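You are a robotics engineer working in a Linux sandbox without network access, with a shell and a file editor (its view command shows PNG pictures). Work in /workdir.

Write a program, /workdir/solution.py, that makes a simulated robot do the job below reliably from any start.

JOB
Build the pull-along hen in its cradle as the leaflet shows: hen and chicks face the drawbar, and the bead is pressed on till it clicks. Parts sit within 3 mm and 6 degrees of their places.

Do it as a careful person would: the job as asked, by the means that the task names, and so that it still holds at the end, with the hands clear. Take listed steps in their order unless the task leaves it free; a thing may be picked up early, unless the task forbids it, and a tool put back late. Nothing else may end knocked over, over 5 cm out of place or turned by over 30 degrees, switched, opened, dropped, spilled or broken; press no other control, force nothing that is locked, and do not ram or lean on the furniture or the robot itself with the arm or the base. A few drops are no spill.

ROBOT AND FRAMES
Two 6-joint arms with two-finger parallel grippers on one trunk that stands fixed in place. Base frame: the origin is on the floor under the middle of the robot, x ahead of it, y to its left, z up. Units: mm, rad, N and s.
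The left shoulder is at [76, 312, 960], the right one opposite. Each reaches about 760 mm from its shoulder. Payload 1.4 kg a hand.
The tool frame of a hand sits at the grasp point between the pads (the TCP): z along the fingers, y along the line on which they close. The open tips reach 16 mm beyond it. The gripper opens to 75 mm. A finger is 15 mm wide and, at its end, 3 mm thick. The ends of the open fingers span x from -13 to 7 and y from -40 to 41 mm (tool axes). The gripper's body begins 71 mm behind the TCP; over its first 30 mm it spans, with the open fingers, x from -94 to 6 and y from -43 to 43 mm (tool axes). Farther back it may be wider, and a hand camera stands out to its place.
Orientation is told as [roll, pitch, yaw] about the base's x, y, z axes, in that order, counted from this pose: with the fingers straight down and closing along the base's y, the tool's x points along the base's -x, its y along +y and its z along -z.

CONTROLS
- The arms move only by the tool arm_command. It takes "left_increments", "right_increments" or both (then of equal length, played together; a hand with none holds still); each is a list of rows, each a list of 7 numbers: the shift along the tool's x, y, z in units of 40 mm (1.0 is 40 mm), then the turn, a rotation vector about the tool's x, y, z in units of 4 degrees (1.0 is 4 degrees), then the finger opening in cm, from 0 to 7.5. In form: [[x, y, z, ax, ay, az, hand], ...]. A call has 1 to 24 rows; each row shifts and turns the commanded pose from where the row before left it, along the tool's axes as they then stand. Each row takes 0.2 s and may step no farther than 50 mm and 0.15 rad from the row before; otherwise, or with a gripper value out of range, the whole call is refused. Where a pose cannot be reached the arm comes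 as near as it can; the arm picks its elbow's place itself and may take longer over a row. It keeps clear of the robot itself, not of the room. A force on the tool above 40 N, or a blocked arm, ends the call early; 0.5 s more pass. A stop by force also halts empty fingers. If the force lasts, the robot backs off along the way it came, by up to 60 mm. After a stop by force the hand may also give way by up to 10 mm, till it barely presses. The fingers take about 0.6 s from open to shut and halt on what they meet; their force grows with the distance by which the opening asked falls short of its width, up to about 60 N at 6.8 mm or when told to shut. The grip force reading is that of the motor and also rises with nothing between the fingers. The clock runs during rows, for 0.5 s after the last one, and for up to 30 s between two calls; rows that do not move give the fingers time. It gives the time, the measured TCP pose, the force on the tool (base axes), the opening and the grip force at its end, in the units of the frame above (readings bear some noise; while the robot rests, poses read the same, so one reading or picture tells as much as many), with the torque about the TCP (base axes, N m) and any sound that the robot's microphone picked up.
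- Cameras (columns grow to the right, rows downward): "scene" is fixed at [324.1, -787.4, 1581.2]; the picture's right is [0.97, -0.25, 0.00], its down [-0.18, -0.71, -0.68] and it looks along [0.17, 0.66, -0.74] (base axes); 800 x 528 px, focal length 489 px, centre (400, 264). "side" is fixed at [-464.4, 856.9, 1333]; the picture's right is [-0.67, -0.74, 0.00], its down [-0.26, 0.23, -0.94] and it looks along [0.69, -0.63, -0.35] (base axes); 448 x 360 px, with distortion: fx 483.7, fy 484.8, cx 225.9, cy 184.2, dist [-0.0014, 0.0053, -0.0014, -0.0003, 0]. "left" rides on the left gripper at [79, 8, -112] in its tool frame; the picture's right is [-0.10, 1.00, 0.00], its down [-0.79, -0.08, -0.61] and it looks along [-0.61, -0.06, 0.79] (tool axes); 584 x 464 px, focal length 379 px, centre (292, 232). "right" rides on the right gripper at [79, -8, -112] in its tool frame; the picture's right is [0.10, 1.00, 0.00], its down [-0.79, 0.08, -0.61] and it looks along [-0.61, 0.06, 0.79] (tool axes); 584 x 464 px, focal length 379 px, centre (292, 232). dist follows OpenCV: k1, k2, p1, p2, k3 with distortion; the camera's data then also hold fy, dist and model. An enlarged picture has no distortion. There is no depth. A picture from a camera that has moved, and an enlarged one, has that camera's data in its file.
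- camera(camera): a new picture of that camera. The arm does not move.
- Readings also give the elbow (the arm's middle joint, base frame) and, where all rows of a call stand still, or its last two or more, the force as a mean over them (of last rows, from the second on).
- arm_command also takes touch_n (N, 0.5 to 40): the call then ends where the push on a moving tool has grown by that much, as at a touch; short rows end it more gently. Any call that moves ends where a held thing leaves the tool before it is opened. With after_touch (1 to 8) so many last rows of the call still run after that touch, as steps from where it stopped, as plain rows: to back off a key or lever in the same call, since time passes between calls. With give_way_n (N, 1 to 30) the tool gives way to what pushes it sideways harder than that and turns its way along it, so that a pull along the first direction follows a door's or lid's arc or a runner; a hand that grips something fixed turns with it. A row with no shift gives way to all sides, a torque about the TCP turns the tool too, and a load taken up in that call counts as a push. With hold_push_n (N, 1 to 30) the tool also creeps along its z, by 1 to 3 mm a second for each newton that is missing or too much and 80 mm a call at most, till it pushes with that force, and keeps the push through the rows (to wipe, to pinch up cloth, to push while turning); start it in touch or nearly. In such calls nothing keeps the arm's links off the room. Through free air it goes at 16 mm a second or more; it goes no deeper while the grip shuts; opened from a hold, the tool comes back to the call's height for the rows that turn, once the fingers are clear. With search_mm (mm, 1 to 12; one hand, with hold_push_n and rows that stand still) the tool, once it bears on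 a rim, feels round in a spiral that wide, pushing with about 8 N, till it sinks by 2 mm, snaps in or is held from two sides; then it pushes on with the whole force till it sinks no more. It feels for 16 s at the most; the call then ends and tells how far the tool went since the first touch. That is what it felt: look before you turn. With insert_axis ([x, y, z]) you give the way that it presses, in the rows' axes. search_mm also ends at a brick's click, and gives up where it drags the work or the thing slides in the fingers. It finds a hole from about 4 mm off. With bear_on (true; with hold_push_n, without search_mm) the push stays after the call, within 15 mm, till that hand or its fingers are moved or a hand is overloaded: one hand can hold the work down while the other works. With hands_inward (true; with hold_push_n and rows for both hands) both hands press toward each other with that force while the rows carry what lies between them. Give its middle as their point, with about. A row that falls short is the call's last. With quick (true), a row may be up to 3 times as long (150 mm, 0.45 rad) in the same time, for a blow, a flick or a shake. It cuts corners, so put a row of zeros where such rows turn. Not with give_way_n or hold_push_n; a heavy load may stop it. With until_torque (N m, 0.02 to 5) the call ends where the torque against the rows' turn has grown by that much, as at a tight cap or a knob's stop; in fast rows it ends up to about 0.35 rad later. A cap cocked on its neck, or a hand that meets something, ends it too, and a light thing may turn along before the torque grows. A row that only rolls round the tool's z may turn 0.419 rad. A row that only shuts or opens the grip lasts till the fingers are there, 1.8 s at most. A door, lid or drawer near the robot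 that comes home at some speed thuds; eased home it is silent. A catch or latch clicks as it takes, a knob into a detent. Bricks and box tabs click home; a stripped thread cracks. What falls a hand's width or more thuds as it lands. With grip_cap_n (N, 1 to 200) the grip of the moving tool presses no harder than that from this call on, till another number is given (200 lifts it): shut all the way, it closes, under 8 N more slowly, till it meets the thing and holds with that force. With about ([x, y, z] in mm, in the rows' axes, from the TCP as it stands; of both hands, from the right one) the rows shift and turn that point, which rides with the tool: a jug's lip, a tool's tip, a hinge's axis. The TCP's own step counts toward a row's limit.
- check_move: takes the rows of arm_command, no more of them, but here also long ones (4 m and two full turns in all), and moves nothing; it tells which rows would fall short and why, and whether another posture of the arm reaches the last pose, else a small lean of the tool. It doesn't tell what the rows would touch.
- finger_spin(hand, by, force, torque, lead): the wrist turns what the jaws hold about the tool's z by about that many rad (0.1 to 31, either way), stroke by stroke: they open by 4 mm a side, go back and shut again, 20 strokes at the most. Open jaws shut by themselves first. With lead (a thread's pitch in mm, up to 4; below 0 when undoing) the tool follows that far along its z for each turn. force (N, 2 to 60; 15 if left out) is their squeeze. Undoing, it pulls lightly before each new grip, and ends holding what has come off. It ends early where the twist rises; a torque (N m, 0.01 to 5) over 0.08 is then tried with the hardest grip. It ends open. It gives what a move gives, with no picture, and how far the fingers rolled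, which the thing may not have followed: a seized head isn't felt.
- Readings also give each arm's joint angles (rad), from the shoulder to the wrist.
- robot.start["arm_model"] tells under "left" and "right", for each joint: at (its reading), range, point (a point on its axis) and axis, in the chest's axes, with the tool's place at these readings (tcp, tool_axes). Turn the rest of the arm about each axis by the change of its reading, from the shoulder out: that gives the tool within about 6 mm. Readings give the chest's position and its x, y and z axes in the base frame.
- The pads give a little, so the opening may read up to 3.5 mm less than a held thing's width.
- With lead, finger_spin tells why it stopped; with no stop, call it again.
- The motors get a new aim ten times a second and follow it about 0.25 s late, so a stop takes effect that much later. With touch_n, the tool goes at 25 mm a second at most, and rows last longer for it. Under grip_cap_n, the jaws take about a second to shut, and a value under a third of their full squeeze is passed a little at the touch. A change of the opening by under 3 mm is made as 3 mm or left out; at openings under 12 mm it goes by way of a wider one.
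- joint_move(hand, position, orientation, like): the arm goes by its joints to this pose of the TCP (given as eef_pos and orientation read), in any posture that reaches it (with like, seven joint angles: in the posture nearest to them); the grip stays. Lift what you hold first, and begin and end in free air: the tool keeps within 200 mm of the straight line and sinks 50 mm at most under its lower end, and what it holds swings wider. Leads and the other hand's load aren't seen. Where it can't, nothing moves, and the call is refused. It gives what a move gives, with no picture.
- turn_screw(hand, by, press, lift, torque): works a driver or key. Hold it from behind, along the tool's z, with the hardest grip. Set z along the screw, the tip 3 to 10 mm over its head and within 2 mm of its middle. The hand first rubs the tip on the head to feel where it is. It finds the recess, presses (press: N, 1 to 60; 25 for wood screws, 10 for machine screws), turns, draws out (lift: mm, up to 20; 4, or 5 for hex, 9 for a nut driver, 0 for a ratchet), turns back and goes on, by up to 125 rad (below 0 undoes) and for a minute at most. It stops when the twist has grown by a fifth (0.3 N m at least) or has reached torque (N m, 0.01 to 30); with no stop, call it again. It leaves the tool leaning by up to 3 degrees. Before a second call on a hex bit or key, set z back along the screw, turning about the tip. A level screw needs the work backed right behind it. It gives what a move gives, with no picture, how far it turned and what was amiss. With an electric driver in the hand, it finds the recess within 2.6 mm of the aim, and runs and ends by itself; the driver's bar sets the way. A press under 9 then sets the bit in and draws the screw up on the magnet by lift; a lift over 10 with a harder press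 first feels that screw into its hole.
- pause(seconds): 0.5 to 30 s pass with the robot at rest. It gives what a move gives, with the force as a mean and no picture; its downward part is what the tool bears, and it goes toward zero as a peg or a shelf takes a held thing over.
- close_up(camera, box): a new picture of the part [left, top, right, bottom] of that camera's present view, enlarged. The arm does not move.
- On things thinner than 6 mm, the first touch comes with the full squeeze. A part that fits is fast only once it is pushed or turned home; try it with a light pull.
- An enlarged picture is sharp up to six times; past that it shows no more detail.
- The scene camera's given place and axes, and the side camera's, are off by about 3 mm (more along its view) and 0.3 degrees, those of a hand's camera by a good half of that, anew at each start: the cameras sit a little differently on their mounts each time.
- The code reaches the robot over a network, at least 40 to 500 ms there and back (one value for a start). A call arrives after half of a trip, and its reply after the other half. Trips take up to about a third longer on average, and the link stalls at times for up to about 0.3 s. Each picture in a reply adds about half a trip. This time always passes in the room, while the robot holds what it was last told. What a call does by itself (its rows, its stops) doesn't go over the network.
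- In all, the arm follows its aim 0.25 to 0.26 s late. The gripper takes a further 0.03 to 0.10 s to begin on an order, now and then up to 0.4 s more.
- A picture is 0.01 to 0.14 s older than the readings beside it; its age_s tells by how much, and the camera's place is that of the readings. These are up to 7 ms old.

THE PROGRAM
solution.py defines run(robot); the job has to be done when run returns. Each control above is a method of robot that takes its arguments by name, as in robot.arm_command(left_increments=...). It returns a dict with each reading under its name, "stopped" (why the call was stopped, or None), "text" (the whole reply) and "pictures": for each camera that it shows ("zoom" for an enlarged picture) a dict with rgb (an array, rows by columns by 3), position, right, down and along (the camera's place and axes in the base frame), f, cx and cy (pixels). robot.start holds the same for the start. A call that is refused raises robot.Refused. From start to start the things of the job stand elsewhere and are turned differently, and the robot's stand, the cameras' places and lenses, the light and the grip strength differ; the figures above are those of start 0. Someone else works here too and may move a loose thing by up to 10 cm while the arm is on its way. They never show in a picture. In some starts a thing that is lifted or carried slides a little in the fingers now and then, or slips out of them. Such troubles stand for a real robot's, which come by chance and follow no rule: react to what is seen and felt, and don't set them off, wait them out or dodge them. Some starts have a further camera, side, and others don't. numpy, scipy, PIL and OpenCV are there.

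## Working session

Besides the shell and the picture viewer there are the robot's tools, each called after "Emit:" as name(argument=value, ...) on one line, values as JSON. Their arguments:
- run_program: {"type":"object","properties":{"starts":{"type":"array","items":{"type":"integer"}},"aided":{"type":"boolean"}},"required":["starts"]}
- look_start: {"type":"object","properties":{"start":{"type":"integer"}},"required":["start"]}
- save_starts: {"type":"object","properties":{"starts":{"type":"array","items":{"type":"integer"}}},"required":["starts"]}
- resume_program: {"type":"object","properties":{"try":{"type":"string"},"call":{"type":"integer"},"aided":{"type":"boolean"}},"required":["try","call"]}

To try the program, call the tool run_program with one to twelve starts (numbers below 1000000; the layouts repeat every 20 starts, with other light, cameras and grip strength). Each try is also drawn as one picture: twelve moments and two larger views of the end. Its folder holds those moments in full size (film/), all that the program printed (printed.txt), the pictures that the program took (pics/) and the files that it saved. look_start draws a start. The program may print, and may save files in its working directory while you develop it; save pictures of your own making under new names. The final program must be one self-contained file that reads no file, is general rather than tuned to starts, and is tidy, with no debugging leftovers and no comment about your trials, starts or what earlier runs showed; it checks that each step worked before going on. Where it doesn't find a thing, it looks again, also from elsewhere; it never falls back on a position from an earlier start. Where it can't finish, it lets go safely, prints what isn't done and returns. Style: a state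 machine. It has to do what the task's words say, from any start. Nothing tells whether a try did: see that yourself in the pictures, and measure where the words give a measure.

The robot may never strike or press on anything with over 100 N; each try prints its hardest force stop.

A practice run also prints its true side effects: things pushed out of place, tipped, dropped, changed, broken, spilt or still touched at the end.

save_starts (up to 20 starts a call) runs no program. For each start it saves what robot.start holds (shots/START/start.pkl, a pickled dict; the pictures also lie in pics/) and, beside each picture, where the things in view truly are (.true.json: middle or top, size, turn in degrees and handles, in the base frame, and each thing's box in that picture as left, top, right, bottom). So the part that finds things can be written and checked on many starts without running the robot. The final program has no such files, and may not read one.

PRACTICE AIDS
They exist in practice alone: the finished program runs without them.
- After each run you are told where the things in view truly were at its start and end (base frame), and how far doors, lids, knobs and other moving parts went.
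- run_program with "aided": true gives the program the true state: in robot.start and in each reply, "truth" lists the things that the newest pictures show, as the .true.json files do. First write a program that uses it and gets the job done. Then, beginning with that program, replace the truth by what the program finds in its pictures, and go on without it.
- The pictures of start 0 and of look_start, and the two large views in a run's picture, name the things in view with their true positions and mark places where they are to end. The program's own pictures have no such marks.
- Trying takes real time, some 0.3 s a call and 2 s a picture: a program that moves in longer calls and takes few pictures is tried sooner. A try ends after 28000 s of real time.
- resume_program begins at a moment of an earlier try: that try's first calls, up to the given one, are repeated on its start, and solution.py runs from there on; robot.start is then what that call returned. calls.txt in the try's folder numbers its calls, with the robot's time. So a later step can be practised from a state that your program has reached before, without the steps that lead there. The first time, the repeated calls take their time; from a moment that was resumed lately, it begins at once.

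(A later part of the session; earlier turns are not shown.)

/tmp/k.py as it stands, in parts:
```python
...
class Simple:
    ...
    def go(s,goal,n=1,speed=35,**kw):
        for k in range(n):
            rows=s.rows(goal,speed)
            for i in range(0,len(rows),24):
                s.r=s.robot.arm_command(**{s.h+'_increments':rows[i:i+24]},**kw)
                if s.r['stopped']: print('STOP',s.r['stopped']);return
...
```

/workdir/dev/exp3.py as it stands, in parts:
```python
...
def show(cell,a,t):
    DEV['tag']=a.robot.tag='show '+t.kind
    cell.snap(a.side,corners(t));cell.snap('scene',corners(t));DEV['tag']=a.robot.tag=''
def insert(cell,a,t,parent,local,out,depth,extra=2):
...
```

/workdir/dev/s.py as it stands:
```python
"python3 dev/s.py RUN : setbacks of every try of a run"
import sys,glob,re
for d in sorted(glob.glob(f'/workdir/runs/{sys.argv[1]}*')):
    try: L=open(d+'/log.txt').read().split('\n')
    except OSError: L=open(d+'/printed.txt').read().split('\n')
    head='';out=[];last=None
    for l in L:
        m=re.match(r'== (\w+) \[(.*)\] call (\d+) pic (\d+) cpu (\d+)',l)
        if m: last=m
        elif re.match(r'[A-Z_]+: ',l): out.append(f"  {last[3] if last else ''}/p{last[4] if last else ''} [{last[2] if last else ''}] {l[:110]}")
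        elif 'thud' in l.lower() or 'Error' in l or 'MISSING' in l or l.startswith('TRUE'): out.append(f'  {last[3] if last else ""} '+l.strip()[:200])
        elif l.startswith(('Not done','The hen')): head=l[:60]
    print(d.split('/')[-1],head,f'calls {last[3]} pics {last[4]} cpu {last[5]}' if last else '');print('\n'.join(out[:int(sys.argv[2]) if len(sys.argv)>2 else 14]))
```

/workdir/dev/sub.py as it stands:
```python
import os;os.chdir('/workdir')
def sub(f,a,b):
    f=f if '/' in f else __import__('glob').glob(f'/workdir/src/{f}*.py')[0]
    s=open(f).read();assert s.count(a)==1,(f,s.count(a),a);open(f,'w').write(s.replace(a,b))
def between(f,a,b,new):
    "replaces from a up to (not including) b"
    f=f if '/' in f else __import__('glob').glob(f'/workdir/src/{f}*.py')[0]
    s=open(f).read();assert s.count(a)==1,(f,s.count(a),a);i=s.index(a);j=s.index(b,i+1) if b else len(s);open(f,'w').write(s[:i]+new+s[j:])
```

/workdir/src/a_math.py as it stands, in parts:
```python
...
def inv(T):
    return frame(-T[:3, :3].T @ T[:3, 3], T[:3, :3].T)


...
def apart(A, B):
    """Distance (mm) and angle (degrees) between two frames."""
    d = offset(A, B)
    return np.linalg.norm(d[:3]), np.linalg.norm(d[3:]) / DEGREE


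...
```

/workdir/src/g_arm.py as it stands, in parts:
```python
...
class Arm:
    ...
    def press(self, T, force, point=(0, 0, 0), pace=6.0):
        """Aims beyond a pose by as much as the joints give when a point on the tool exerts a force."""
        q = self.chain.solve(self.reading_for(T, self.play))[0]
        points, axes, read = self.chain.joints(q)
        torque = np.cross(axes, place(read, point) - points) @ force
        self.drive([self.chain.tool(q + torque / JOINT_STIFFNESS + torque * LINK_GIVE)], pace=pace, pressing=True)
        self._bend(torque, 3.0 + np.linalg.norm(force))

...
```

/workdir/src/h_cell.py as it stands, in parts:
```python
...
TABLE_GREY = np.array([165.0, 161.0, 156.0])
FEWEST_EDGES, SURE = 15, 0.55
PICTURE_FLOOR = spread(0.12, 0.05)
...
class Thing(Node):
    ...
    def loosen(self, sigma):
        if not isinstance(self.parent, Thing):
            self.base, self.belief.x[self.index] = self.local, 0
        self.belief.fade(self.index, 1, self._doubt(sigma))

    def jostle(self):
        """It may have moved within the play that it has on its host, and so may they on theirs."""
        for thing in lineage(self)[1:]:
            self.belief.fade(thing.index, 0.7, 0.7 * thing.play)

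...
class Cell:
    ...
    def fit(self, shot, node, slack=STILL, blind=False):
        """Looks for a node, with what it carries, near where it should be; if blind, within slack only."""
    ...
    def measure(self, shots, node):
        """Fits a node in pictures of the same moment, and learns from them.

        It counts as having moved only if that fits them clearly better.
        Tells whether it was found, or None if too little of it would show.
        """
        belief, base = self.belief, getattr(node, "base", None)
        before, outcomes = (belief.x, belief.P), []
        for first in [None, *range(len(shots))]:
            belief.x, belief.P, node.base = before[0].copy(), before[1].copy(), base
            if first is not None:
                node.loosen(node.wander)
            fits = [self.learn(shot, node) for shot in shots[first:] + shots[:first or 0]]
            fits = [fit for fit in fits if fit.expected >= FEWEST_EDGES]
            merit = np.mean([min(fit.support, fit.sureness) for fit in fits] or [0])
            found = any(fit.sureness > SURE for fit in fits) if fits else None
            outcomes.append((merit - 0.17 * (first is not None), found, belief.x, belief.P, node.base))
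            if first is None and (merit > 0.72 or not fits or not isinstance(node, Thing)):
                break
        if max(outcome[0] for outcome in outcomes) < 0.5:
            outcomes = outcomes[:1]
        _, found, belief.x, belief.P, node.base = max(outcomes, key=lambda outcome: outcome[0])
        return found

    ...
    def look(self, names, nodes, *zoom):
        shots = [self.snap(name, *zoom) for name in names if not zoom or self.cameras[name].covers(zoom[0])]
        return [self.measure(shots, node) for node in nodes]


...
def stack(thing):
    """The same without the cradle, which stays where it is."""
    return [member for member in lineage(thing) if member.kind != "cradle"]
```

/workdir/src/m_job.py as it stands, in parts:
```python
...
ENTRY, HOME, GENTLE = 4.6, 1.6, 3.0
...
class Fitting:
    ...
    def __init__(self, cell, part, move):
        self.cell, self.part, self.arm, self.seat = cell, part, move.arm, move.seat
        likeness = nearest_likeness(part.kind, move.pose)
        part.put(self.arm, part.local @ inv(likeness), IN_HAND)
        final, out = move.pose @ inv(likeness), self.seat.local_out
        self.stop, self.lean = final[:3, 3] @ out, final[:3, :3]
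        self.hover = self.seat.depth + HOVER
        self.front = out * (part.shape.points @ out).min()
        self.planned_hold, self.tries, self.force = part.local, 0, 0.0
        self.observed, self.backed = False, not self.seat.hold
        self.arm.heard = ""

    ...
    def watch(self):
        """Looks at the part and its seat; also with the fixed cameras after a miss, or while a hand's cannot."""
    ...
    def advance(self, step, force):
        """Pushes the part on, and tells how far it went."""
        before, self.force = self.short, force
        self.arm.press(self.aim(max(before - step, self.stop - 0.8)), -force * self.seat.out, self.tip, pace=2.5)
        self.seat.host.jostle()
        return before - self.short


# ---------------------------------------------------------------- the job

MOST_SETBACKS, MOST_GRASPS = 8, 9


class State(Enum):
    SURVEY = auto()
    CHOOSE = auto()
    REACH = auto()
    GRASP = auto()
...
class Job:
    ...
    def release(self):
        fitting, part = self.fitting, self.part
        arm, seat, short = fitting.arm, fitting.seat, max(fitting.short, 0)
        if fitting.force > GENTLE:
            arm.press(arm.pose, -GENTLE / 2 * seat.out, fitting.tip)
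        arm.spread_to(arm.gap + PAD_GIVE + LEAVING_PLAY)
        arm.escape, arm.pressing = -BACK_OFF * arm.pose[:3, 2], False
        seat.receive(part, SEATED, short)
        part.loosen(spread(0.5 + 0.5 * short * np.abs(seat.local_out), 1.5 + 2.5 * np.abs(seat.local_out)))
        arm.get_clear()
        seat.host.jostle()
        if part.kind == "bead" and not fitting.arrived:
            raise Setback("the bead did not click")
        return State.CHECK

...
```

```bash
cd /workdir && cat src/i_find.py; grep -n "measure(\|\.look(" src/*.py | grep -v "def " | cut -c1-160
```

```text
# ---------------------------------------------------------------- finding things

RASTER, UNSEEN = 3.0, 0.25
WHOLE_TABLE = np.array([[320.0, -640.0], [780.0, 460.0]])


def rests(kind):
    """The ways in which a part may lie on a flat top, each with its lowest point at 0."""
    turns = {"wheel": [(Y, 90), (Y, 0)], "pin": [(Y, 90), (Y, 180)], "bar": [(Y, 0), (Y, 90)],
             "bead": [(Y, 0), (Y, 180), (Y, 90)]}.get(kind, [(Y, 90), (Y, -90)])
    axes = [turn(*how) for how in turns]
    return [frame(-(SHAPES[kind].points @ R[2]).min() * Z, R) for R in axes]


def stencil(cell, thing, rest):
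    """Points on a thing at rest, with what it carries, and on the ground around it.

    Gives the points, their paints, and weights that reward the paint on the thing only.
    """
    points, paints = [], []
    for member in cell.riding_on(thing):
        specks, faces = member.shape.specks
        pose, paint = rest @ inv(thing.pose) @ member.pose, member.shape.paints[faces]
        shown = (member.shape.normals[faces] @ pose[2, :3] > -0.3) & (paint == np.bincount(paint).argmax())
        if member.seat:
            shown &= specks[:, 2] > member.shape.points[:, 2].min() + member.seat.depth
        if member.kind != "cradle":
            points.append(place(pose, specks[shown]))
            paints.append(paint[shown])
    points, paints = np.concatenate(points), np.concatenate(paints)
    kinds, random = np.unique(paints), np.random.default_rng(0)
    chosen = np.concatenate([random.choice(np.nonzero(paints == kind)[0], max(14, 70 // len(kinds))) for kind in kinds])
    ways = circle(0, 0, 1, 24)
    rim = points[(points[:, :2] @ ways.T).argmax(0), :2] + 7 * ways
    return (np.vstack([points[chosen], np.c_[rim, np.full(len(rim), points[:, 2].min())]]),
            np.r_[paints[chosen], np.full(len(rim), np.bincount(paints).argmax())],
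            np.r_[np.full(len(chosen), 1 / len(chosen)), np.full(len(rim), -0.5 / len(rim))])


class Chart:
    """A picture's colours, laid out on level planes; what known things hide counts for little."""

    def __init__(self, cell, shot, region, margin):
        camera, self.view = shot
        self.view.pose = camera.pose
        owners, bodies = cell.bodies(camera)
        drawing = Drawing(self.view, bodies)
        flat = [i for i, owner in enumerate(owners) if isinstance(owner, Thing) and owner.kind in FIXTURES]
        self.hidden = ~np.isin(drawing.owners, [-1, *flat])[drawing.face]
        self.taken = drawing.paints[drawing.face]
        self.hues = hues(cv2.blur(self.view.rgb, (2, 2)))
        self.margin = int(margin / RASTER) + 1
        self.corner, self.size = region[0], np.ceil((region[1] - region[0]) / RASTER).astype(int)
        self.maps, self.layers = {}, {}

    def layer(self, paint, level):
        if paint not in self.maps:
            like = np.minimum(2.2 * likeness(self.hues, paint), 1) * (self.taken != paint)
            self.maps[paint] = np.where(self.hidden, UNSEEN, like).astype(np.float32)
        if (paint, level) not in self.layers:
            view, origin = self.view, [*(self.corner - self.margin * RASTER), level * RASTER]
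            lens = np.array([[view.f, 0, view.centre[0]], [0, view.f, view.centre[1]], [0, 0, 1]])
            plane = inv(view.pose)[:3] @ np.column_stack([[0, RASTER, 0, 0], [RASTER, 0, 0, 0], [*origin, 1]])
            self.layers[paint, level] = cv2.warpPerspective(
                self.maps[paint], lens @ plane, tuple(self.size[::-1] + 2 * self.margin),
                flags=cv2.INTER_LINEAR | cv2.WARP_INVERSE_MAP, borderValue=UNSEEN)
        return self.layers[paint, level]

    def scores(self, points, paints, weights):
        """How well a stencil matches at each place of the region."""
        total = np.zeros(self.size, np.float32)
        for (i, j, level), paint, weight in zip(np.round(points / RASTER).astype(int), paints, weights):
            i, j = i + self.margin, j + self.margin
            cv2.scaleAdd(self.layer(paint, level)[i:i + self.size[0], j:j + self.size[1]], weight, total, total)
        return total


def guesses(cell, shot, thing, poses, region, count=4):
    """The likeliest few poses of a thing that rests in one of some ways, turned and shifted."""
    stencils = [stencil(cell, thing, pose) for pose in poses]
    reach = max(np.linalg.norm(points[:, :2], axis=1).max() for points, _, _ in stencils)
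    chart, peaks = Chart(cell, shot, region, reach), []
    for pose, (points, paints, weights) in zip(poses, stencils):
        for yaw in np.linspace(0, 360, int(np.clip(reach / 2, 18, 72)), endpoint=False):
            scores = chart.scores(points @ turn(Z, yaw).T, paints, weights)
            for _ in range(2):
                i, j = np.unravel_index(scores.argmax(), scores.shape)
                peaks.append((scores[i, j], frame([*(chart.corner + RASTER * np.array([i, j])), 0], turn(Z, yaw)) @ pose))
                scores[max(i - 12, 0):i + 13, max(j - 12, 0):j + 13] = 0
    chosen = []
    for score, pose in sorted(peaks, key=lambda peak: -peak[0]):
        if score < max(0.4, 0.75 * max(peak[0] for peak in peaks)) or len(chosen) == count:
            break
        gaps = [apart(other @ nearest_likeness(thing.kind, inv(other) @ pose), pose) for other in chosen]
        if all(mm > 20 or degrees > 35 for mm, degrees in gaps):
            chosen.append(pose)
    return chosen


def lookalikes(thing, seen, poses):
    """The ways to rest in which a thing takes up much the same place as it was seen to."""
    middle = thing.shape.middle
    turned = [frame(R=turn(Z, yaw_of(seen) + more)) @ pose
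              for pose in poses for more in range(0, 360, 30 if thing.kind == "bead" and abs(pose[2, 2]) < 0.5 else 180)]
    return [shifted(pose, (place(seen, middle) - place(pose, middle)) * [1, 1, 0]) for pose in turned]


def find(cell, shot, thing, poses, region=WHOLE_TABLE, slack=spread(4, [2, 2, 5])):
    """Looks for a lost thing all over a region of one picture, and checks each guess in an enlarged one."""

    def fit_at(pose, close_up):
        thing.found = True
        thing.put(None, pose, np.zeros(6))
        fit = cell.fit(close_up, thing, slack, blind=True)
        thing.found = False
        return fit

    def merit(fit):
        return (fit.count >= 2 * FEWEST_EDGES and min(fit.support, fit.sureness) > 0.68) * (fit.support + 2 * fit.detail)

    for guess in guesses(cell, shot, thing, poses, region):
        close_up = cell.snap(shot[0].name, place(guess, thing.shape.middle), thing.shape.radius + 30)
        fit = fit_at(guess, close_up)
        if fit.support > 0.3:
            fit = max((fit_at(pose, close_up) for pose in lookalikes(thing, fit.pose, poses)), key=merit)
        if merit(fit):
            level = fit.start[2, 2] > 0.99 and (thing.kind in FIXTURES or fit.start[2, 3] < TABLE + 1)
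            thing.found = True
            thing.put(None, fit.start, on_table(40, 20) if level else spread(15, 8))
            cell.belief.learn(relative_rows(thing, shot[0], fit.start), fit.information, fit.pull, PICTURE_FLOOR)
            break
    return thing.found
src/h_cell.py:199:        return [self.measure(shots, node) for node in nodes]
src/l_search.py:66:            if cell.measure([shot], thing):
src/m_job.py:65:            self.cell.look(names[:1], [self.part])
src/m_job.py:67:        if self.cell.look(names, [*stack(self.seat.host), *marks, self.part], self.mouth)[-1] is False:
src/m_job.py:158:                    cell.measure([shot], node)
src/m_job.py:218:        seen = self.cell.look([arm.side] + [arm.other.side] * bool(self.part.holder), nodes)
src/m_job.py:281:        if cell.look([arm.side] + [arm.other.side] * bool(giver), [part]) == [False]:
src/m_job.py:292:        return self.cell.look([self.move.arm.side], [host]) != [False] and apart(before, host.pose)[0] < 4
src/m_job.py:412:        seen = self.cell.look(names, stack(seat.part), seat.middle, max(WINDOW, seat.part.shape.radius + 15))[-1]
src/m_job.py:481:        cell.look([arm.side], stack(pin))
```

```bash
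cd /workdir && python3 - <<'E'
import sys; sys.path.insert(0,'dev')
from sub import *
sub('h_','FEWEST_EDGES, SURE = 15, 0.55','FEWEST_EDGES, SURE, PLAIN = 15, 0.55, 0.72')
sub('h_','''        Tells whether it was found, or None if too little of it would show.''','''        Tells whether it was found, or None if the pictures leave that open.''')
sub('h_','''            found = any(fit.sureness > SURE for fit in fits) if fits else None
''','''            best = max([fit.sureness for fit in fits] or [PLAIN])
            found = None if SURE < best <= PLAIN else bool(best > PLAIN)
''')
sub('h_','merit > 0.72 or','merit > PLAIN or')
sub('m_','''        self.observed, self.backed = False, not self.seat.hold
''','''        self.observed, self.backed, self.rest = False, not self.seat.hold, cell.chassis.local
''')
sub('m_','''        return before - self.short

''','''        return before - self.short

    def ease(self):
        """Lets a chassis that has been tipped sink back, so that it does not fling the part off when that is let go."""
        chassis = self.cell.chassis
        for _ in range(3):
            if apart(self.rest, chassis.local)[1] > 1:
                self.arm.go(chassis.parent.pose @ self.rest @ inv(chassis.pose) @ self.arm.pose, pace=2.5, pressing=True)
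                self.seat.host.jostle()
                self.watch()

''')
sub('m_','''        arm, seat, short = fitting.arm, fitting.seat, max(fitting.short, 0)
        if fitting.force > GENTLE:
            arm.press(arm.pose, -GENTLE / 2 * seat.out, fitting.tip)
''','''        arm, seat, short = fitting.arm, fitting.seat, max(fitting.short, 0)
        if fitting.force > GENTLE:
            arm.press(arm.pose, -GENTLE / 2 * seat.out, fitting.tip)
        fitting.ease()
''')
E
grep -n "def unpack" -A28 src/j_route.py; grep CHECKP runs/043_start18/log.txt | grep wing
```

```text
111:def unpack(cell):
112-    """Enters the kit's things in the cell, not yet found, and gives the leaflet's seats."""
113-    cradle = cell.add("cradle", None, frame(CHASSIS_TOP * Z), STILL)
114-    cell.chassis = cell.add("chassis", cradle, frame(), spread([0.7, 0.7, 0.05], [0.02, 0.02, 0.15]))
115-    for name, layout in TRAY_LAYOUT.items():
116-        tray = cell.add(name, None, frame(TABLE * Z), STILL)
117-        for kind, at, depth in layout:
118-            Seat("tray", kind, tray, at, Z, depth).receive(cell.add(kind, tray, frame(), IN_SLOT), IN_SLOT)
119-    for kind in ("bar", "bead"):
120-        cell.add(kind, None, frame(TABLE * Z), STILL)
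121-    for thing in cell.things:
122-        thing.found = thing.handled = thing.parent is not None
123-    return leaflet(cell.chassis, next(thing for thing in cell.things if thing.kind == "hen"))
124-
125-
126-# ---------------------------------------------------------------- choosing routes
127-
128-RELAY_COST, HANDOVER_COST, UNHELD_COST, FAIR_COST = 6.0, 5.0, 6.0, 13.0
129-
130-
131-@lru_cache(None)
132-def hand_as_obstacle(gap):
133-    return Obstacles(hand_bodies(np.eye(4), gap), in_cell=False)
134-
135-
136-def room_between_hands(relative, giver_widths, taker_widths):
137-    """Clearance while one hand comes in and the other leaves; relative is the taker seen from the giver."""
138-    room = np.zeros(len(relative))
139-    for width in np.unique(np.round(giver_widths)):
CHECKPOINT 570 right wing
CHECKPOINT 649 right wing
CHECKPOINT 670 right wing
CHECKPOINT 681 left wing
CHECKPOINT 1130 right wing
CHECKPOINT 1182 right wing
```

```bash
cd /workdir && python3 - <<'E'
import sys; sys.path.insert(0,'dev')
from sub import *
sub('m_','''                self.seat.host.jostle()
                self.watch()
''','''                chassis.loosen(chassis.wander)
                self.cell.look([*self.cell.arms], stack(self.seat.host), self.mouth)
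''')
E
dev/res 043_start16 20 "DEV['until']='rear left wheel';b=job.cell.belief;b.first_doubt=Job(type('F',(),dict(start=pickle.load(open('/workdir/shots/16/start.pkl','rb'))))).cell.belief.first_doubt"
```

```text
(no output)
```

Emit:
resume_program(try="043_start16", call=20, aided=true)

```text
start 16: the program ran to its end; ended at 179 s after 81 calls; force stops 0; side effects: none; picture: runs/052_start16/film.png
truly, at the start (base frame, mm): red wheel middle [591.0, 338.0, 773.0], turned -95.0 degrees; walnut linchpin middle [518.0, 369.0, 763.0], turned -95.0 degrees; red wheel middle [584.0, 245.0, 773.0], turned -95.0 degrees; walnut linchpin middle [515.0, 321.0, 763.0], turned -95.0 degrees; red wheel middle [661.0, 333.0, 773.0], turned -95.0 degrees; walnut linchpin middle [511.0, 273.0, 763.0], turned -95.0 degrees; red wheel middle [654.0, 239.0, 773.0], turned -95.0 degrees; walnut linchpin middle [507.0, 226.0, 763.0], turned -95.0 degrees; walnut drawbar middle [405.0, 251.0, 745.0], turned -81.0 degrees; wooden hen middle [632.0, -495.0, 816.0], turned -108.0 degrees; walnut wing middle [490.0, -447.0, 764.0], turned -108.0 degrees; walnut wing middle [466.0, -519.0, 764.0], turned -108.0 degrees; red comb middle [510.0, -384.0, 768.0], turned -108.0 degrees; teal tail feather middle [583.0, -401.0, 786.0], turned -108.0 degrees; orange tail feather middle [561.0, -471.0, 784.0], turned -108.0 degrees; blue tail feather middle [538.0, -541.0, 776.0], turned -108.0 degrees
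truly, at the end (base frame, mm): red wheel middle [591.0, 338.0, 773.0], turned -95.0 degrees; walnut linchpin middle [518.0, 369.0, 763.0], turned -95.0 degrees; red wheel middle [584.0, 245.0, 773.0], turned -95.0 degrees; walnut linchpin middle [515.0, 321.0, 763.0], turned -95.0 degrees; red wheel middle [590.0, -208.0, 785.0], turned -91.0 degrees; walnut linchpin middle [511.0, 273.0, 763.0], turned -95.0 degrees; red wheel middle [654.0, 239.0, 773.0], turned -95.0 degrees; walnut linchpin middle [507.0, 226.0, 763.0], turned -95.0 degrees; walnut drawbar middle [405.0, 251.0, 745.0], turned -81.0 degrees; wooden hen middle [632.0, -495.0, 816.0], turned -108.0 degrees; walnut wing middle [490.0, -447.0, 764.0], turned -108.0 degrees; walnut wing middle [466.0, -519.0, 764.0], turned -108.0 degrees; red comb middle [510.0, -384.0, 768.0], turned -108.0 degrees; teal tail feather middle [583.0, -401.0, 786.0], turned -108.0 degrees; orange tail feather middle [561.0, -471.0, 784.0], turned -108.0 degrees; blue tail feather middle [538.0, -541.0, 776.0], turned -108.0 degrees
```

```bash
cd /workdir && dev/v 052_start16 0 9999 | cut -c1-130 | grep -v "^=" | head -50
```

```text
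 -> rear right wheel left cost 10.5 grip w 55.8 dir [0.5 0 -0.8]
 in hand [1.1 0 -0.8 -0.5 0.1 0.1] gap 53.5 width 55.8
 -> rear right wheel left cost 9.7 put rear left wheel PERCH [0 0 0 -36. 0 0]
 watch [-38.9 12.5 14.5 0.7 -0.5 -0.2] hold [0.3 0 0 -0.4 0 -0.1] ch [0 0 0]
 watch [-34.5 0 0.5 -0.2 -0.2 0] hold [0.2 0 0 -0.6 -0.1 0] ch [0.1 0 0]
 advance F 0 -> [-28.7 -2.2 0.5 -0.4 0.2 -0.3] read [-4.8 4.1 1.8]
 watch [-27.1 -0.3 0.4 -0.6 0.3 -0.1] hold [0.4 0 0 -0.9 0 -0.2] ch [0.2 -0.2 0]
 advance F 1.5 -> [-20.2 -1.1 0.8 -0.1 -0.3 0.2] read [-0.5 -1.9 -0.1]
 advance F 1.5 -> [-14.0 -1.6 1.7 -0.3 -0.4 0] read [-5.7 3.3 0]
 advance F 1.5 -> [-8.7 -1.8 1.4 -0.4 -0.5 0] read [-3.4 0.9 -0.3]
 advance F 1.5 -> [-3.8 -2.2 1.6 -0.6 -0.4 0] read [-2.8 -1.5 -1.1]
 advance F 1.5 -> [0 -2.3 1.6 -0.7 -0.3 -0.1] read [-6.5 3.2 -0.2]
 watch [1.3 0.6 0.5 -0.7 -0.4 0] hold [0.4 -0.1 0 -1. 0.2 -0.2] ch [0.4 0 0]
 judge rear left wheel left right GOOD [0.4 -0.1 -0.5 -3.3 0.1 -1.9]
 -> rear right wheel right cost 3.2 grip w 55.8 dir [0.5 0.1 -0.8]
 in hand [-0.4 0 1.1 0.2 0.1 0.1] gap 53.2 width 55.8
 -> rear right wheel right cost 1.0 put rear right wheel [0 0 0 -12. 0 0]
 watch [52.6 -1.5 15.2 0 -1.9 0.8] hold [0.1 0 0 -0.1 0.2 0.1] ch [0.2 0.1 0]
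 watch [48.6 1.3 0.4 -0.1 -0.1 0.1] hold [0 0 0 -0.2 0 0.1] ch [0.3 0.1 0]
 advance F 0 -> [39.5 -1.3 1.2 0 0 0] read [7.3 0.8 -1.3]
 watch [39.3 -0.5 0.2 -0.1 0 0] hold [-0.2 0 0 -0.3 0.1 0.1] ch [0.3 0 0]
 advance F 1.5 -> [31.8 -0.5 -0.4 -0.1 0.7 0.1] read [6.8 1.7 -0.9]
 advance F 1.5 -> [25.7 -0.5 -0.2 0 0.7 0.2] read [6.4 0.7 0.4]
 advance F 1.5 -> [19.6 -0.8 0 0 0.6 0.3] read [7. 1.9 -1.4]
 advance F 1.5 -> [12.0 -0.7 0 0 0.6 0] read [6.6 0.7 0]
 advance F 1.5 -> [5.2 -0.5 -0.2 0 0.3 0] read [6.8 1.3 0.1]
 advance F 1.5 -> [-1.3 -0.7 0.2 0 0.4 0.1] read [8.4 1.3 -0.8]
 watch [-0.1 0 -0.4 -0.1 0.4 0.7] hold [-0.1 0 0 -0.4 0 0.1] ch [-0.1 -0.1 0]
 judge rear right wheel left right GOOD [-0.7 -0.1 -0.5 -0.2 -0.5 1.3]
 -> rear left wheel left cost 2.3 grip w 55.8 dir [0.8 0 -0.5]
Not done: rear left wheel, front right wheel, front left wheel, rear right linchpin, rear left linchpin, front right linchpin, fro
```

```bash
cd /workdir && wc -l src/*.py && cat dev/b && dev/b full && wc solution.py && ls runs | tail -20 && df -h . | tail -1
```

```text
   105 src/a_math.py
    76 src/b_kin.py
   135 src/c_shape.py
   151 src/d_parts.py
   350 src/e_vision.py
    64 src/f_belief.py
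   190 src/g_arm.py
   210 src/h_cell.py
   134 src/i_find.py
   276 src/i_plan.py
   382 src/j_route.py
   243 src/k_travel.py
    72 src/l_search.py
   624 src/m_job.py
  3012 total
#!/bin/sh
cd /workdir && python3 dev/mk.py dev/base.py dev/$1.py
  3173  18879 160601 solution.py
042_start12
042_start24
042_start26
042_start29
042_start39
043_start13
043_start14
043_start15
043_start16
043_start17
043_start18
044_start15
045_start15
046_start15
047_start15
048_start15
049_start15
050_start15
051_start15
052_start16
/dev/vda        252G  3.5G   78G   5% /
```

Emit:
run_program(starts=[35,36,38,19,30,34], aided=true)

```text
start 35: the program ran to its end; ended at 1871 s after 1190 calls; force stops 0; side effects: none; picture: runs/053_start35/film.png
truly, at the start (base frame, mm): red wheel middle [574.0, 273.0, 773.0], turned -102.0 degrees; walnut linchpin middle [505.0, 313.0, 763.0], turned -102.0 degrees; red wheel middle [554.0, 181.0, 773.0], turned -102.0 degrees; walnut linchpin middle [495.0, 266.0, 763.0], turned -102.0 degrees; red wheel middle [642.0, 259.0, 773.0], turned -102.0 degrees; walnut linchpin middle [485.0, 219.0, 763.0], turned -102.0 degrees; red wheel middle [623.0, 167.0, 773.0], turned -102.0 degrees; walnut linchpin middle [475.0, 172.0, 763.0], turned -102.0 degrees; walnut drawbar middle [405.0, 300.0, 745.0], turned -88.0 degrees; wooden hen middle [717.0, -459.0, 816.0], turned -95.0 degrees; walnut wing middle [568.0, -442.0, 764.0], turned -95.0 degrees; walnut wing middle [561.0, -518.0, 764.0], turned -95.0 degrees; red comb middle [574.0, -376.0, 768.0], turned -95.0 degrees; teal tail feather middle [649.0, -377.0, 786.0], turned -95.0 degrees; orange tail feather middle [642.0, -450.0, 784.0], turned -95.0 degrees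; blue tail feather middle [635.0, -524.0, 776.0], turned -95.0 degrees
truly, at the end (base frame, mm): red wheel middle [508.0, 8.0, 785.0], turned -90.0 degrees; walnut linchpin middle [611.0, 9.0, 790.0], turned -101.0 degrees; red wheel middle [509.0, -208.0, 785.0], turned -90.0 degrees; walnut linchpin middle [488.0, 8.0, 790.0], turned -101.0 degrees; red wheel middle [591.0, 9.0, 785.0], turned -90.0 degrees; walnut linchpin middle [488.0, -208.0, 791.0], turned -153.0 degrees; red wheel middle [592.0, -208.0, 785.0], turned -90.0 degrees; walnut linchpin middle [612.0, -208.0, 791.0], turned -155.0 degrees; walnut drawbar middle [549.0, 75.0, 802.0], turned -90.0 degrees; wooden hen middle [550.0, -27.0, 850.0], turned -90.0 degrees; walnut wing middle [565.0, -31.0, 843.0], turned -90.0 degrees; walnut wing middle [535.0, -31.0, 843.0], turned -90.0 degrees; red comb middle [549.0, 6.0, 924.0], turned -90.0 degrees; teal tail feather middle [550.0, -45.0, 898.0], turned -90.0 degrees; orange tail feather middle [550.0, -69.0, 896.0], turned -90.0 degrees; blue tail feather middle [551.0, -93.0, 888.0], turned -90.0 degrees

start 36: the program ran to its end; ended at 739 s after 517 calls; force stops 3, the hardest at 40 N; side effects: toy pin2 is still touched; picture: runs/053_start36/film.png
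truly, at the start (base frame, mm): red wheel middle [591.0, 338.0, 773.0], turned -95.0 degrees; walnut linchpin middle [518.0, 369.0, 763.0], turned -95.0 degrees; red wheel middle [584.0, 245.0, 773.0], turned -95.0 degrees; walnut linchpin middle [515.0, 321.0, 763.0], turned -95.0 degrees; red wheel middle [661.0, 333.0, 773.0], turned -95.0 degrees; walnut linchpin middle [511.0, 273.0, 763.0], turned -95.0 degrees; red wheel middle [654.0, 239.0, 773.0], turned -95.0 degrees; walnut linchpin middle [507.0, 226.0, 763.0], turned -95.0 degrees; walnut drawbar middle [405.0, 251.0, 745.0], turned -81.0 degrees; wooden hen middle [632.0, -495.0, 816.0], turned -108.0 degrees; walnut wing middle [490.0, -447.0, 764.0], turned -108.0 degrees; walnut wing middle [466.0, -519.0, 764.0], turned -108.0 degrees; red comb middle [510.0, -384.0, 768.0], turned -108.0 degrees; teal tail feather middle [583.0, -401.0, 786.0], turned -108.0 degrees; orange tail feather middle [561.0, -471.0, 784.0], turned -108.0 degrees; blue tail feather middle [538.0, -541.0, 776.0], turned -108.0 degrees
truly, at the end (base frame, mm): red wheel middle [509.0, -209.0, 787.0], turned -95.0 degrees; walnut linchpin middle [488.0, -210.0, 791.0], turned -112.0 degrees; red wheel middle [587.0, 8.0, 800.0], turned -95.0 degrees; red wheel middle [504.0, 7.0, 795.0], turned -89.0 degrees; walnut linchpin middle [607.0, 9.0, 810.0], turned -88.0 degrees; red wheel middle [591.0, -208.0, 792.0], turned -91.0 degrees; walnut linchpin middle [612.0, -208.0, 798.0], turned -134.0 degrees; walnut drawbar middle [405.0, 251.0, 745.0], turned -81.0 degrees; wooden hen middle [632.0, -495.0, 816.0], turned -108.0 degrees; walnut wing middle [490.0, -447.0, 764.0], turned -108.0 degrees; walnut wing middle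 [466.0, -519.0, 764.0], turned -108.0 degrees; red comb middle [510.0, -384.0, 768.0], turned -108.0 degrees; teal tail feather middle [583.0, -401.0, 786.0], turned -108.0 degrees; orange tail feather middle [561.0, -471.0, 784.0], turned -108.0 degrees; blue tail feather middle [538.0, -541.0, 776.0], turned -108.0 degrees; wooden chick middle [442.0, -365.0, 778.0], turned -108.0 degrees

start 38: the program ran to its end; ended at 1527 s after 1084 calls; force stops 0; side effects: none; picture: runs/053_start38/film.png
truly, at the start (base frame, mm): red wheel middle [597.0, 280.0, 773.0], turned -125.0 degrees; walnut linchpin middle [550.0, 343.0, 763.0], turned -125.0 degrees; red wheel middle [542.0, 203.0, 773.0], turned -125.0 degrees; walnut linchpin middle [522.0, 304.0, 763.0], turned -125.0 degrees; red wheel middle [654.0, 239.0, 773.0], turned -125.0 degrees; walnut linchpin middle [495.0, 265.0, 763.0], turned -125.0 degrees; red wheel middle [599.0, 162.0, 773.0], turned -125.0 degrees; walnut linchpin middle [467.0, 226.0, 763.0], turned -125.0 degrees; walnut drawbar middle [360.0, 282.0, 745.0], turned -85.0 degrees; wooden hen middle [659.0, -453.0, 816.0], turned -93.0 degrees; walnut wing middle [509.0, -442.0, 764.0], turned -93.0 degrees; walnut wing middle [505.0, -518.0, 764.0], turned -93.0 degrees; red comb middle [513.0, -376.0, 768.0], turned -93.0 degrees; teal tail feather middle [588.0, -374.0, 786.0], turned -93.0 degrees; orange tail feather middle [584.0, -447.0, 784.0], turned -93.0 degrees; blue tail feather middle [580.0, -521.0, 776.0], turned -93.0 degrees
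truly, at the end (base frame, mm): red wheel middle [509.0, 9.0, 785.0], turned -90.0 degrees; walnut linchpin middle [487.0, -207.0, 790.0], turned -139.0 degrees; red wheel middle [508.0, -207.0, 785.0], turned -90.0 degrees; walnut linchpin middle [612.0, 8.0, 790.0], turned -131.0 degrees; red wheel middle [592.0, 9.0, 785.0], turned -90.0 degrees; walnut linchpin middle [488.0, 9.0, 790.0], turned -126.0 degrees; red wheel middle [590.0, -208.0, 785.0], turned -90.0 degrees; walnut linchpin middle [611.0, -208.0, 790.0], turned -177.0 degrees; wooden hen middle [550.0, -27.0, 850.0], turned -90.0 degrees; walnut wing middle [565.0, -31.0, 843.0], turned -90.0 degrees; walnut wing middle [534.0, -31.0, 843.0], turned -90.0 degrees; red comb middle [549.0, 6.0, 924.0], turned -90.0 degrees; teal tail feather middle [550.0, -45.0, 898.0], turned -90.0 degrees; orange tail feather middle [550.0, -68.0, 896.0], turned -90.0 degrees; blue tail feather middle [550.0, -92.0, 888.0], turned -90.0 degrees; wooden chick middle [549.0, -247.0, 812.0], turned -90.0 degrees

start 19: the program ran to its end; ended at 1987 s after 1335 calls; force stops 0; side effects: none; picture: runs/053_start19/film.png
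truly, at the start (base frame, mm): red wheel middle [560.0, 259.0, 773.0], turned -71.0 degrees; walnut linchpin middle [481.0, 259.0, 763.0], turned -71.0 degrees; red wheel middle [590.0, 170.0, 773.0], turned -71.0 degrees; walnut linchpin middle [496.0, 213.0, 763.0], turned -71.0 degrees; red wheel middle [626.0, 282.0, 773.0], turned -71.0 degrees; walnut linchpin middle [512.0, 168.0, 763.0], turned -71.0 degrees; red wheel middle [656.0, 193.0, 773.0], turned -71.0 degrees; walnut linchpin middle [527.0, 122.0, 763.0], turned -71.0 degrees; walnut drawbar middle [397.0, 299.0, 745.0], turned -58.0 degrees; wooden hen middle [675.0, -391.0, 816.0], turned -64.0 degrees; walnut wing middle [538.0, -454.0, 764.0], turned -64.0 degrees; walnut wing middle [571.0, -522.0, 764.0], turned -64.0 degrees; red comb middle [510.0, -394.0, 768.0], turned -64.0 degrees; teal tail feather middle [575.0, -356.0, 786.0], turned -64.0 degrees; orange tail feather middle [607.0, -422.0, 784.0], turned -64.0 degrees; blue tail feather middle [639.0, -489.0, 776.0], turned -64.0 degrees
truly, at the end (base frame, mm): red wheel middle [510.0, -209.0, 785.0], turned -90.0 degrees; walnut linchpin middle [611.0, 8.0, 790.0], turned -66.0 degrees; red wheel middle [593.0, -208.0, 785.0], turned -90.0 degrees; walnut linchpin middle [487.0, 7.0, 791.0], turned -52.0 degrees; red wheel middle [591.0, 8.0, 785.0], turned -90.0 degrees; walnut linchpin middle [489.0, -209.0, 791.0], turned -112.0 degrees; red wheel middle [508.0, 8.0, 785.0], turned -90.0 degrees; walnut linchpin middle [612.0, -208.0, 791.0], turned -111.0 degrees; walnut drawbar middle [548.0, 73.0, 802.0], turned -89.0 degrees; wooden hen middle [550.0, -28.0, 850.0], turned -89.0 degrees; walnut wing middle [565.0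, -32.0, 843.0], turned -89.0 degrees; walnut wing middle [534.0, -32.0, 843.0], turned -89.0 degrees; red comb middle [549.0, 5.0, 924.0], turned -89.0 degrees; teal tail feather middle [550.0, -46.0, 898.0], turned -94.0 degrees; orange tail feather middle [550.0, -69.0, 896.0], turned -89.0 degrees; blue tail feather middle [551.0, -93.0, 888.0], turned -89.0 degrees

start 30: the program ran to its end; ended at 1924 s after 1032 calls; force stops 0; side effects: none; picture: runs/053_start30/film.png
truly, at the start (base frame, mm): red wheel middle [565.0, 250.0, 773.0], turned -86.0 degrees; walnut linchpin middle [488.0, 269.0, 763.0], turned -86.0 degrees; red wheel middle [572.0, 156.0, 773.0], turned -86.0 degrees; walnut linchpin middle [492.0, 221.0, 763.0], turned -86.0 degrees; red wheel middle [635.0, 255.0, 773.0], turned -86.0 degrees; walnut linchpin middle [495.0, 173.0, 763.0], turned -86.0 degrees; red wheel middle [642.0, 161.0, 773.0], turned -86.0 degrees; walnut linchpin middle [499.0, 126.0, 763.0], turned -86.0 degrees; walnut drawbar middle [397.0, 294.0, 745.0], turned -100.0 degrees; wooden hen middle [622.0, -499.0, 816.0], turned -118.0 degrees; walnut wing middle [491.0, -425.0, 764.0], turned -118.0 degrees; walnut wing middle [455.0, -492.0, 764.0], turned -118.0 degrees; red comb middle [522.0, -367.0, 768.0], turned -118.0 degrees; teal tail feather middle [591.0, -397.0, 786.0], turned -118.0 degrees; orange tail feather middle [556.0, -462.0, 784.0], turned -118.0 degrees; blue tail feather middle [521.0, -527.0, 776.0], turned -118.0 degrees
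truly, at the end (base frame, mm): red wheel middle [510.0, -208.0, 785.0], turned -90.0 degrees; walnut linchpin middle [488.0, 8.0, 790.0], turned -77.0 degrees; red wheel middle [592.0, -207.0, 785.0], turned -90.0 degrees; walnut linchpin middle [611.0, 9.0, 792.0], turned -76.0 degrees; red wheel middle [591.0, 9.0, 785.0], turned -90.0 degrees; walnut linchpin middle [489.0, -208.0, 790.0], turned -137.0 degrees; red wheel middle [508.0, 8.0, 785.0], turned -90.0 degrees; walnut linchpin middle [613.0, -207.0, 791.0], turned -127.0 degrees; walnut drawbar middle [548.0, 75.0, 802.0], turned -90.0 degrees; wooden hen middle [550.0, -27.0, 850.0], turned -89.0 degrees; walnut wing middle [534.0, -31.0, 843.0], turned -89.0 degrees; walnut wing middle [565.0, -30.0, 843.0], turned -89.0 degrees; red comb middle [549.0, 6.0, 924.0], turned -87.0 degrees; teal tail feather middle [550.0, -45.0, 898.0], turned -89.0 degrees; orange tail feather middle [550.0, -68.0, 896.0], turned -89.0 degrees; blue tail feather middle [550.0, -92.0, 888.0], turned -89.0 degrees

start 34: the program ran to its end; ended at 735 s after 499 calls; force stops 1, the hardest at 40 N; side effects: none; picture: runs/053_start34/film.png
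truly, at the start (base frame, mm): red wheel middle [602.0, 293.0, 773.0], turned -74.0 degrees; walnut linchpin middle [523.0, 297.0, 763.0], turned -74.0 degrees; red wheel middle [628.0, 203.0, 773.0], turned -74.0 degrees; walnut linchpin middle [536.0, 251.0, 763.0], turned -74.0 degrees; red wheel middle [669.0, 312.0, 773.0], turned -74.0 degrees; walnut linchpin middle [549.0, 205.0, 763.0], turned -74.0 degrees; red wheel middle [695.0, 222.0, 773.0], turned -74.0 degrees; walnut linchpin middle [562.0, 158.0, 763.0], turned -74.0 degrees; walnut drawbar middle [370.0, 274.0, 745.0], turned -68.0 degrees; wooden hen middle [628.0, -418.0, 816.0], turned -78.0 degrees; walnut wing middle [481.0, -445.0, 764.0], turned -78.0 degrees; walnut wing middle [496.0, -520.0, 764.0], turned -78.0 degrees; red comb middle [468.0, -381.0, 768.0], turned -78.0 degrees; teal tail feather middle [540.0, -360.0, 786.0], turned -78.0 degrees; orange tail feather middle [555.0, -432.0, 784.0], turned -78.0 degrees; blue tail feather middle [569.0, -504.0, 776.0], turned -78.0 degrees
truly, at the end (base frame, mm): red wheel middle [509.0, -208.0, 785.0], turned -90.0 degrees; walnut linchpin middle [523.0, 297.0, 763.0], turned -74.0 degrees; red wheel middle [591.0, -208.0, 785.0], turned -90.0 degrees; walnut linchpin middle [536.0, 251.0, 763.0], turned -74.0 degrees; red wheel middle [592.0, 8.0, 785.0], turned -90.0 degrees; walnut linchpin middle [549.0, 205.0, 763.0], turned -74.0 degrees; red wheel middle [509.0, 8.0, 785.0], turned -90.0 degrees; walnut linchpin middle [613.0, -209.0, 798.0], turned -113.0 degrees; walnut drawbar middle [370.0, 274.0, 745.0], turned -68.0 degrees; wooden hen middle [628.0, -418.0, 816.0], turned -78.0 degrees; walnut wing middle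 [481.0, -445.0, 764.0], turned -78.0 degrees; walnut wing middle [496.0, -520.0, 764.0], turned -78.0 degrees; red comb middle [468.0, -381.0, 768.0], turned -78.0 degrees; teal tail feather middle [540.0, -360.0, 786.0], turned -78.0 degrees; orange tail feather middle [555.0, -432.0, 784.0], turned -78.0 degrees; blue tail feather middle [569.0, -504.0, 776.0], turned -78.0 degrees
```

```bash
cd /workdir; for s in 35 36 38 19 30 34; do echo "== $s"; python3 dev/s.py 053_start$s | cut -c1-220; done
```

```text
== 35
053_start35 The hen is built. calls 1188 pics 434 cpu 362
  0 found [('cradle', [552.2, -103.7, 796.6], np.float64(-0.3)), ('tray1', [577.4, 269.7, 740.0], np.float64(-12.2)), ('tray2', [716.7, -463.3, 740.0], np.float64(-5.5)), ('bar', [409.4, 278.1, 740.2], np
== 36
053_start36 Not done: front right linchpin, front left linchpin, drawbar calls 517 pics 142 cpu 124
  174/p64 [rear left wheel] CHECK: the rear left wheel does not sit well
  445/p136 [front right linchpin] TAMP: the left arm was stopped: stopped in row 1 (right hand): the force on the tool passed its limit at 40 N 
  461/p137 [front right linchpin] TAMP: the left arm was stopped: stopped in row 5 (right hand): the force on the tool passed its limit at 40 N 
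  478/p138 [front right linchpin] TAMP: the left arm was stopped: stopped in row 3 (right hand): the force on the tool passed its limit at 40 N 
  506/p140 [front right linchpin] GRASP: the pin is not where it was
== 38
053_start38 The hen is built. calls 1082 pics 382 cpu 305

== 19
053_start19 The hen is built. calls 1333 pics 460 cpu 360
  221/p89 [front right wheel] ENTER: the wheel does not go in
  462/p152 [rear left linchpin] CHECK: the rear left linchpin does not sit well
  1027/p327 [orange feather] REACH: the orange is not where it was
  1033/p329 [orange feather] REACH: the orange is not where it was
== 30
053_start30 The hen is built. calls 1030 pics 360 cpu 270
  819/p261 [teal feather] GRASP: the teal is not where it was
  825/p265 [teal feather] GRASP: the teal is not where it was
== 34
053_start34 Not done: rear right linchpin, rear left linchpin, front rig calls 499 pics 177 cpu 125
  161/p61 [rear left wheel] CHECK: the rear left wheel does not sit well
  297/p115 [front right wheel] CHECK: the front right wheel does not sit well
  324/p123 [front right wheel] CHECK: the front right wheel does not sit well
  434/p160 [rear right linchpin] LINE_UP: the right arm was stopped: stopped in row 2 (left hand): the force on the tool passed its limit at 40
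  494/p174 [rear right linchpin] CHECK: the rear right linchpin does not sit well
```

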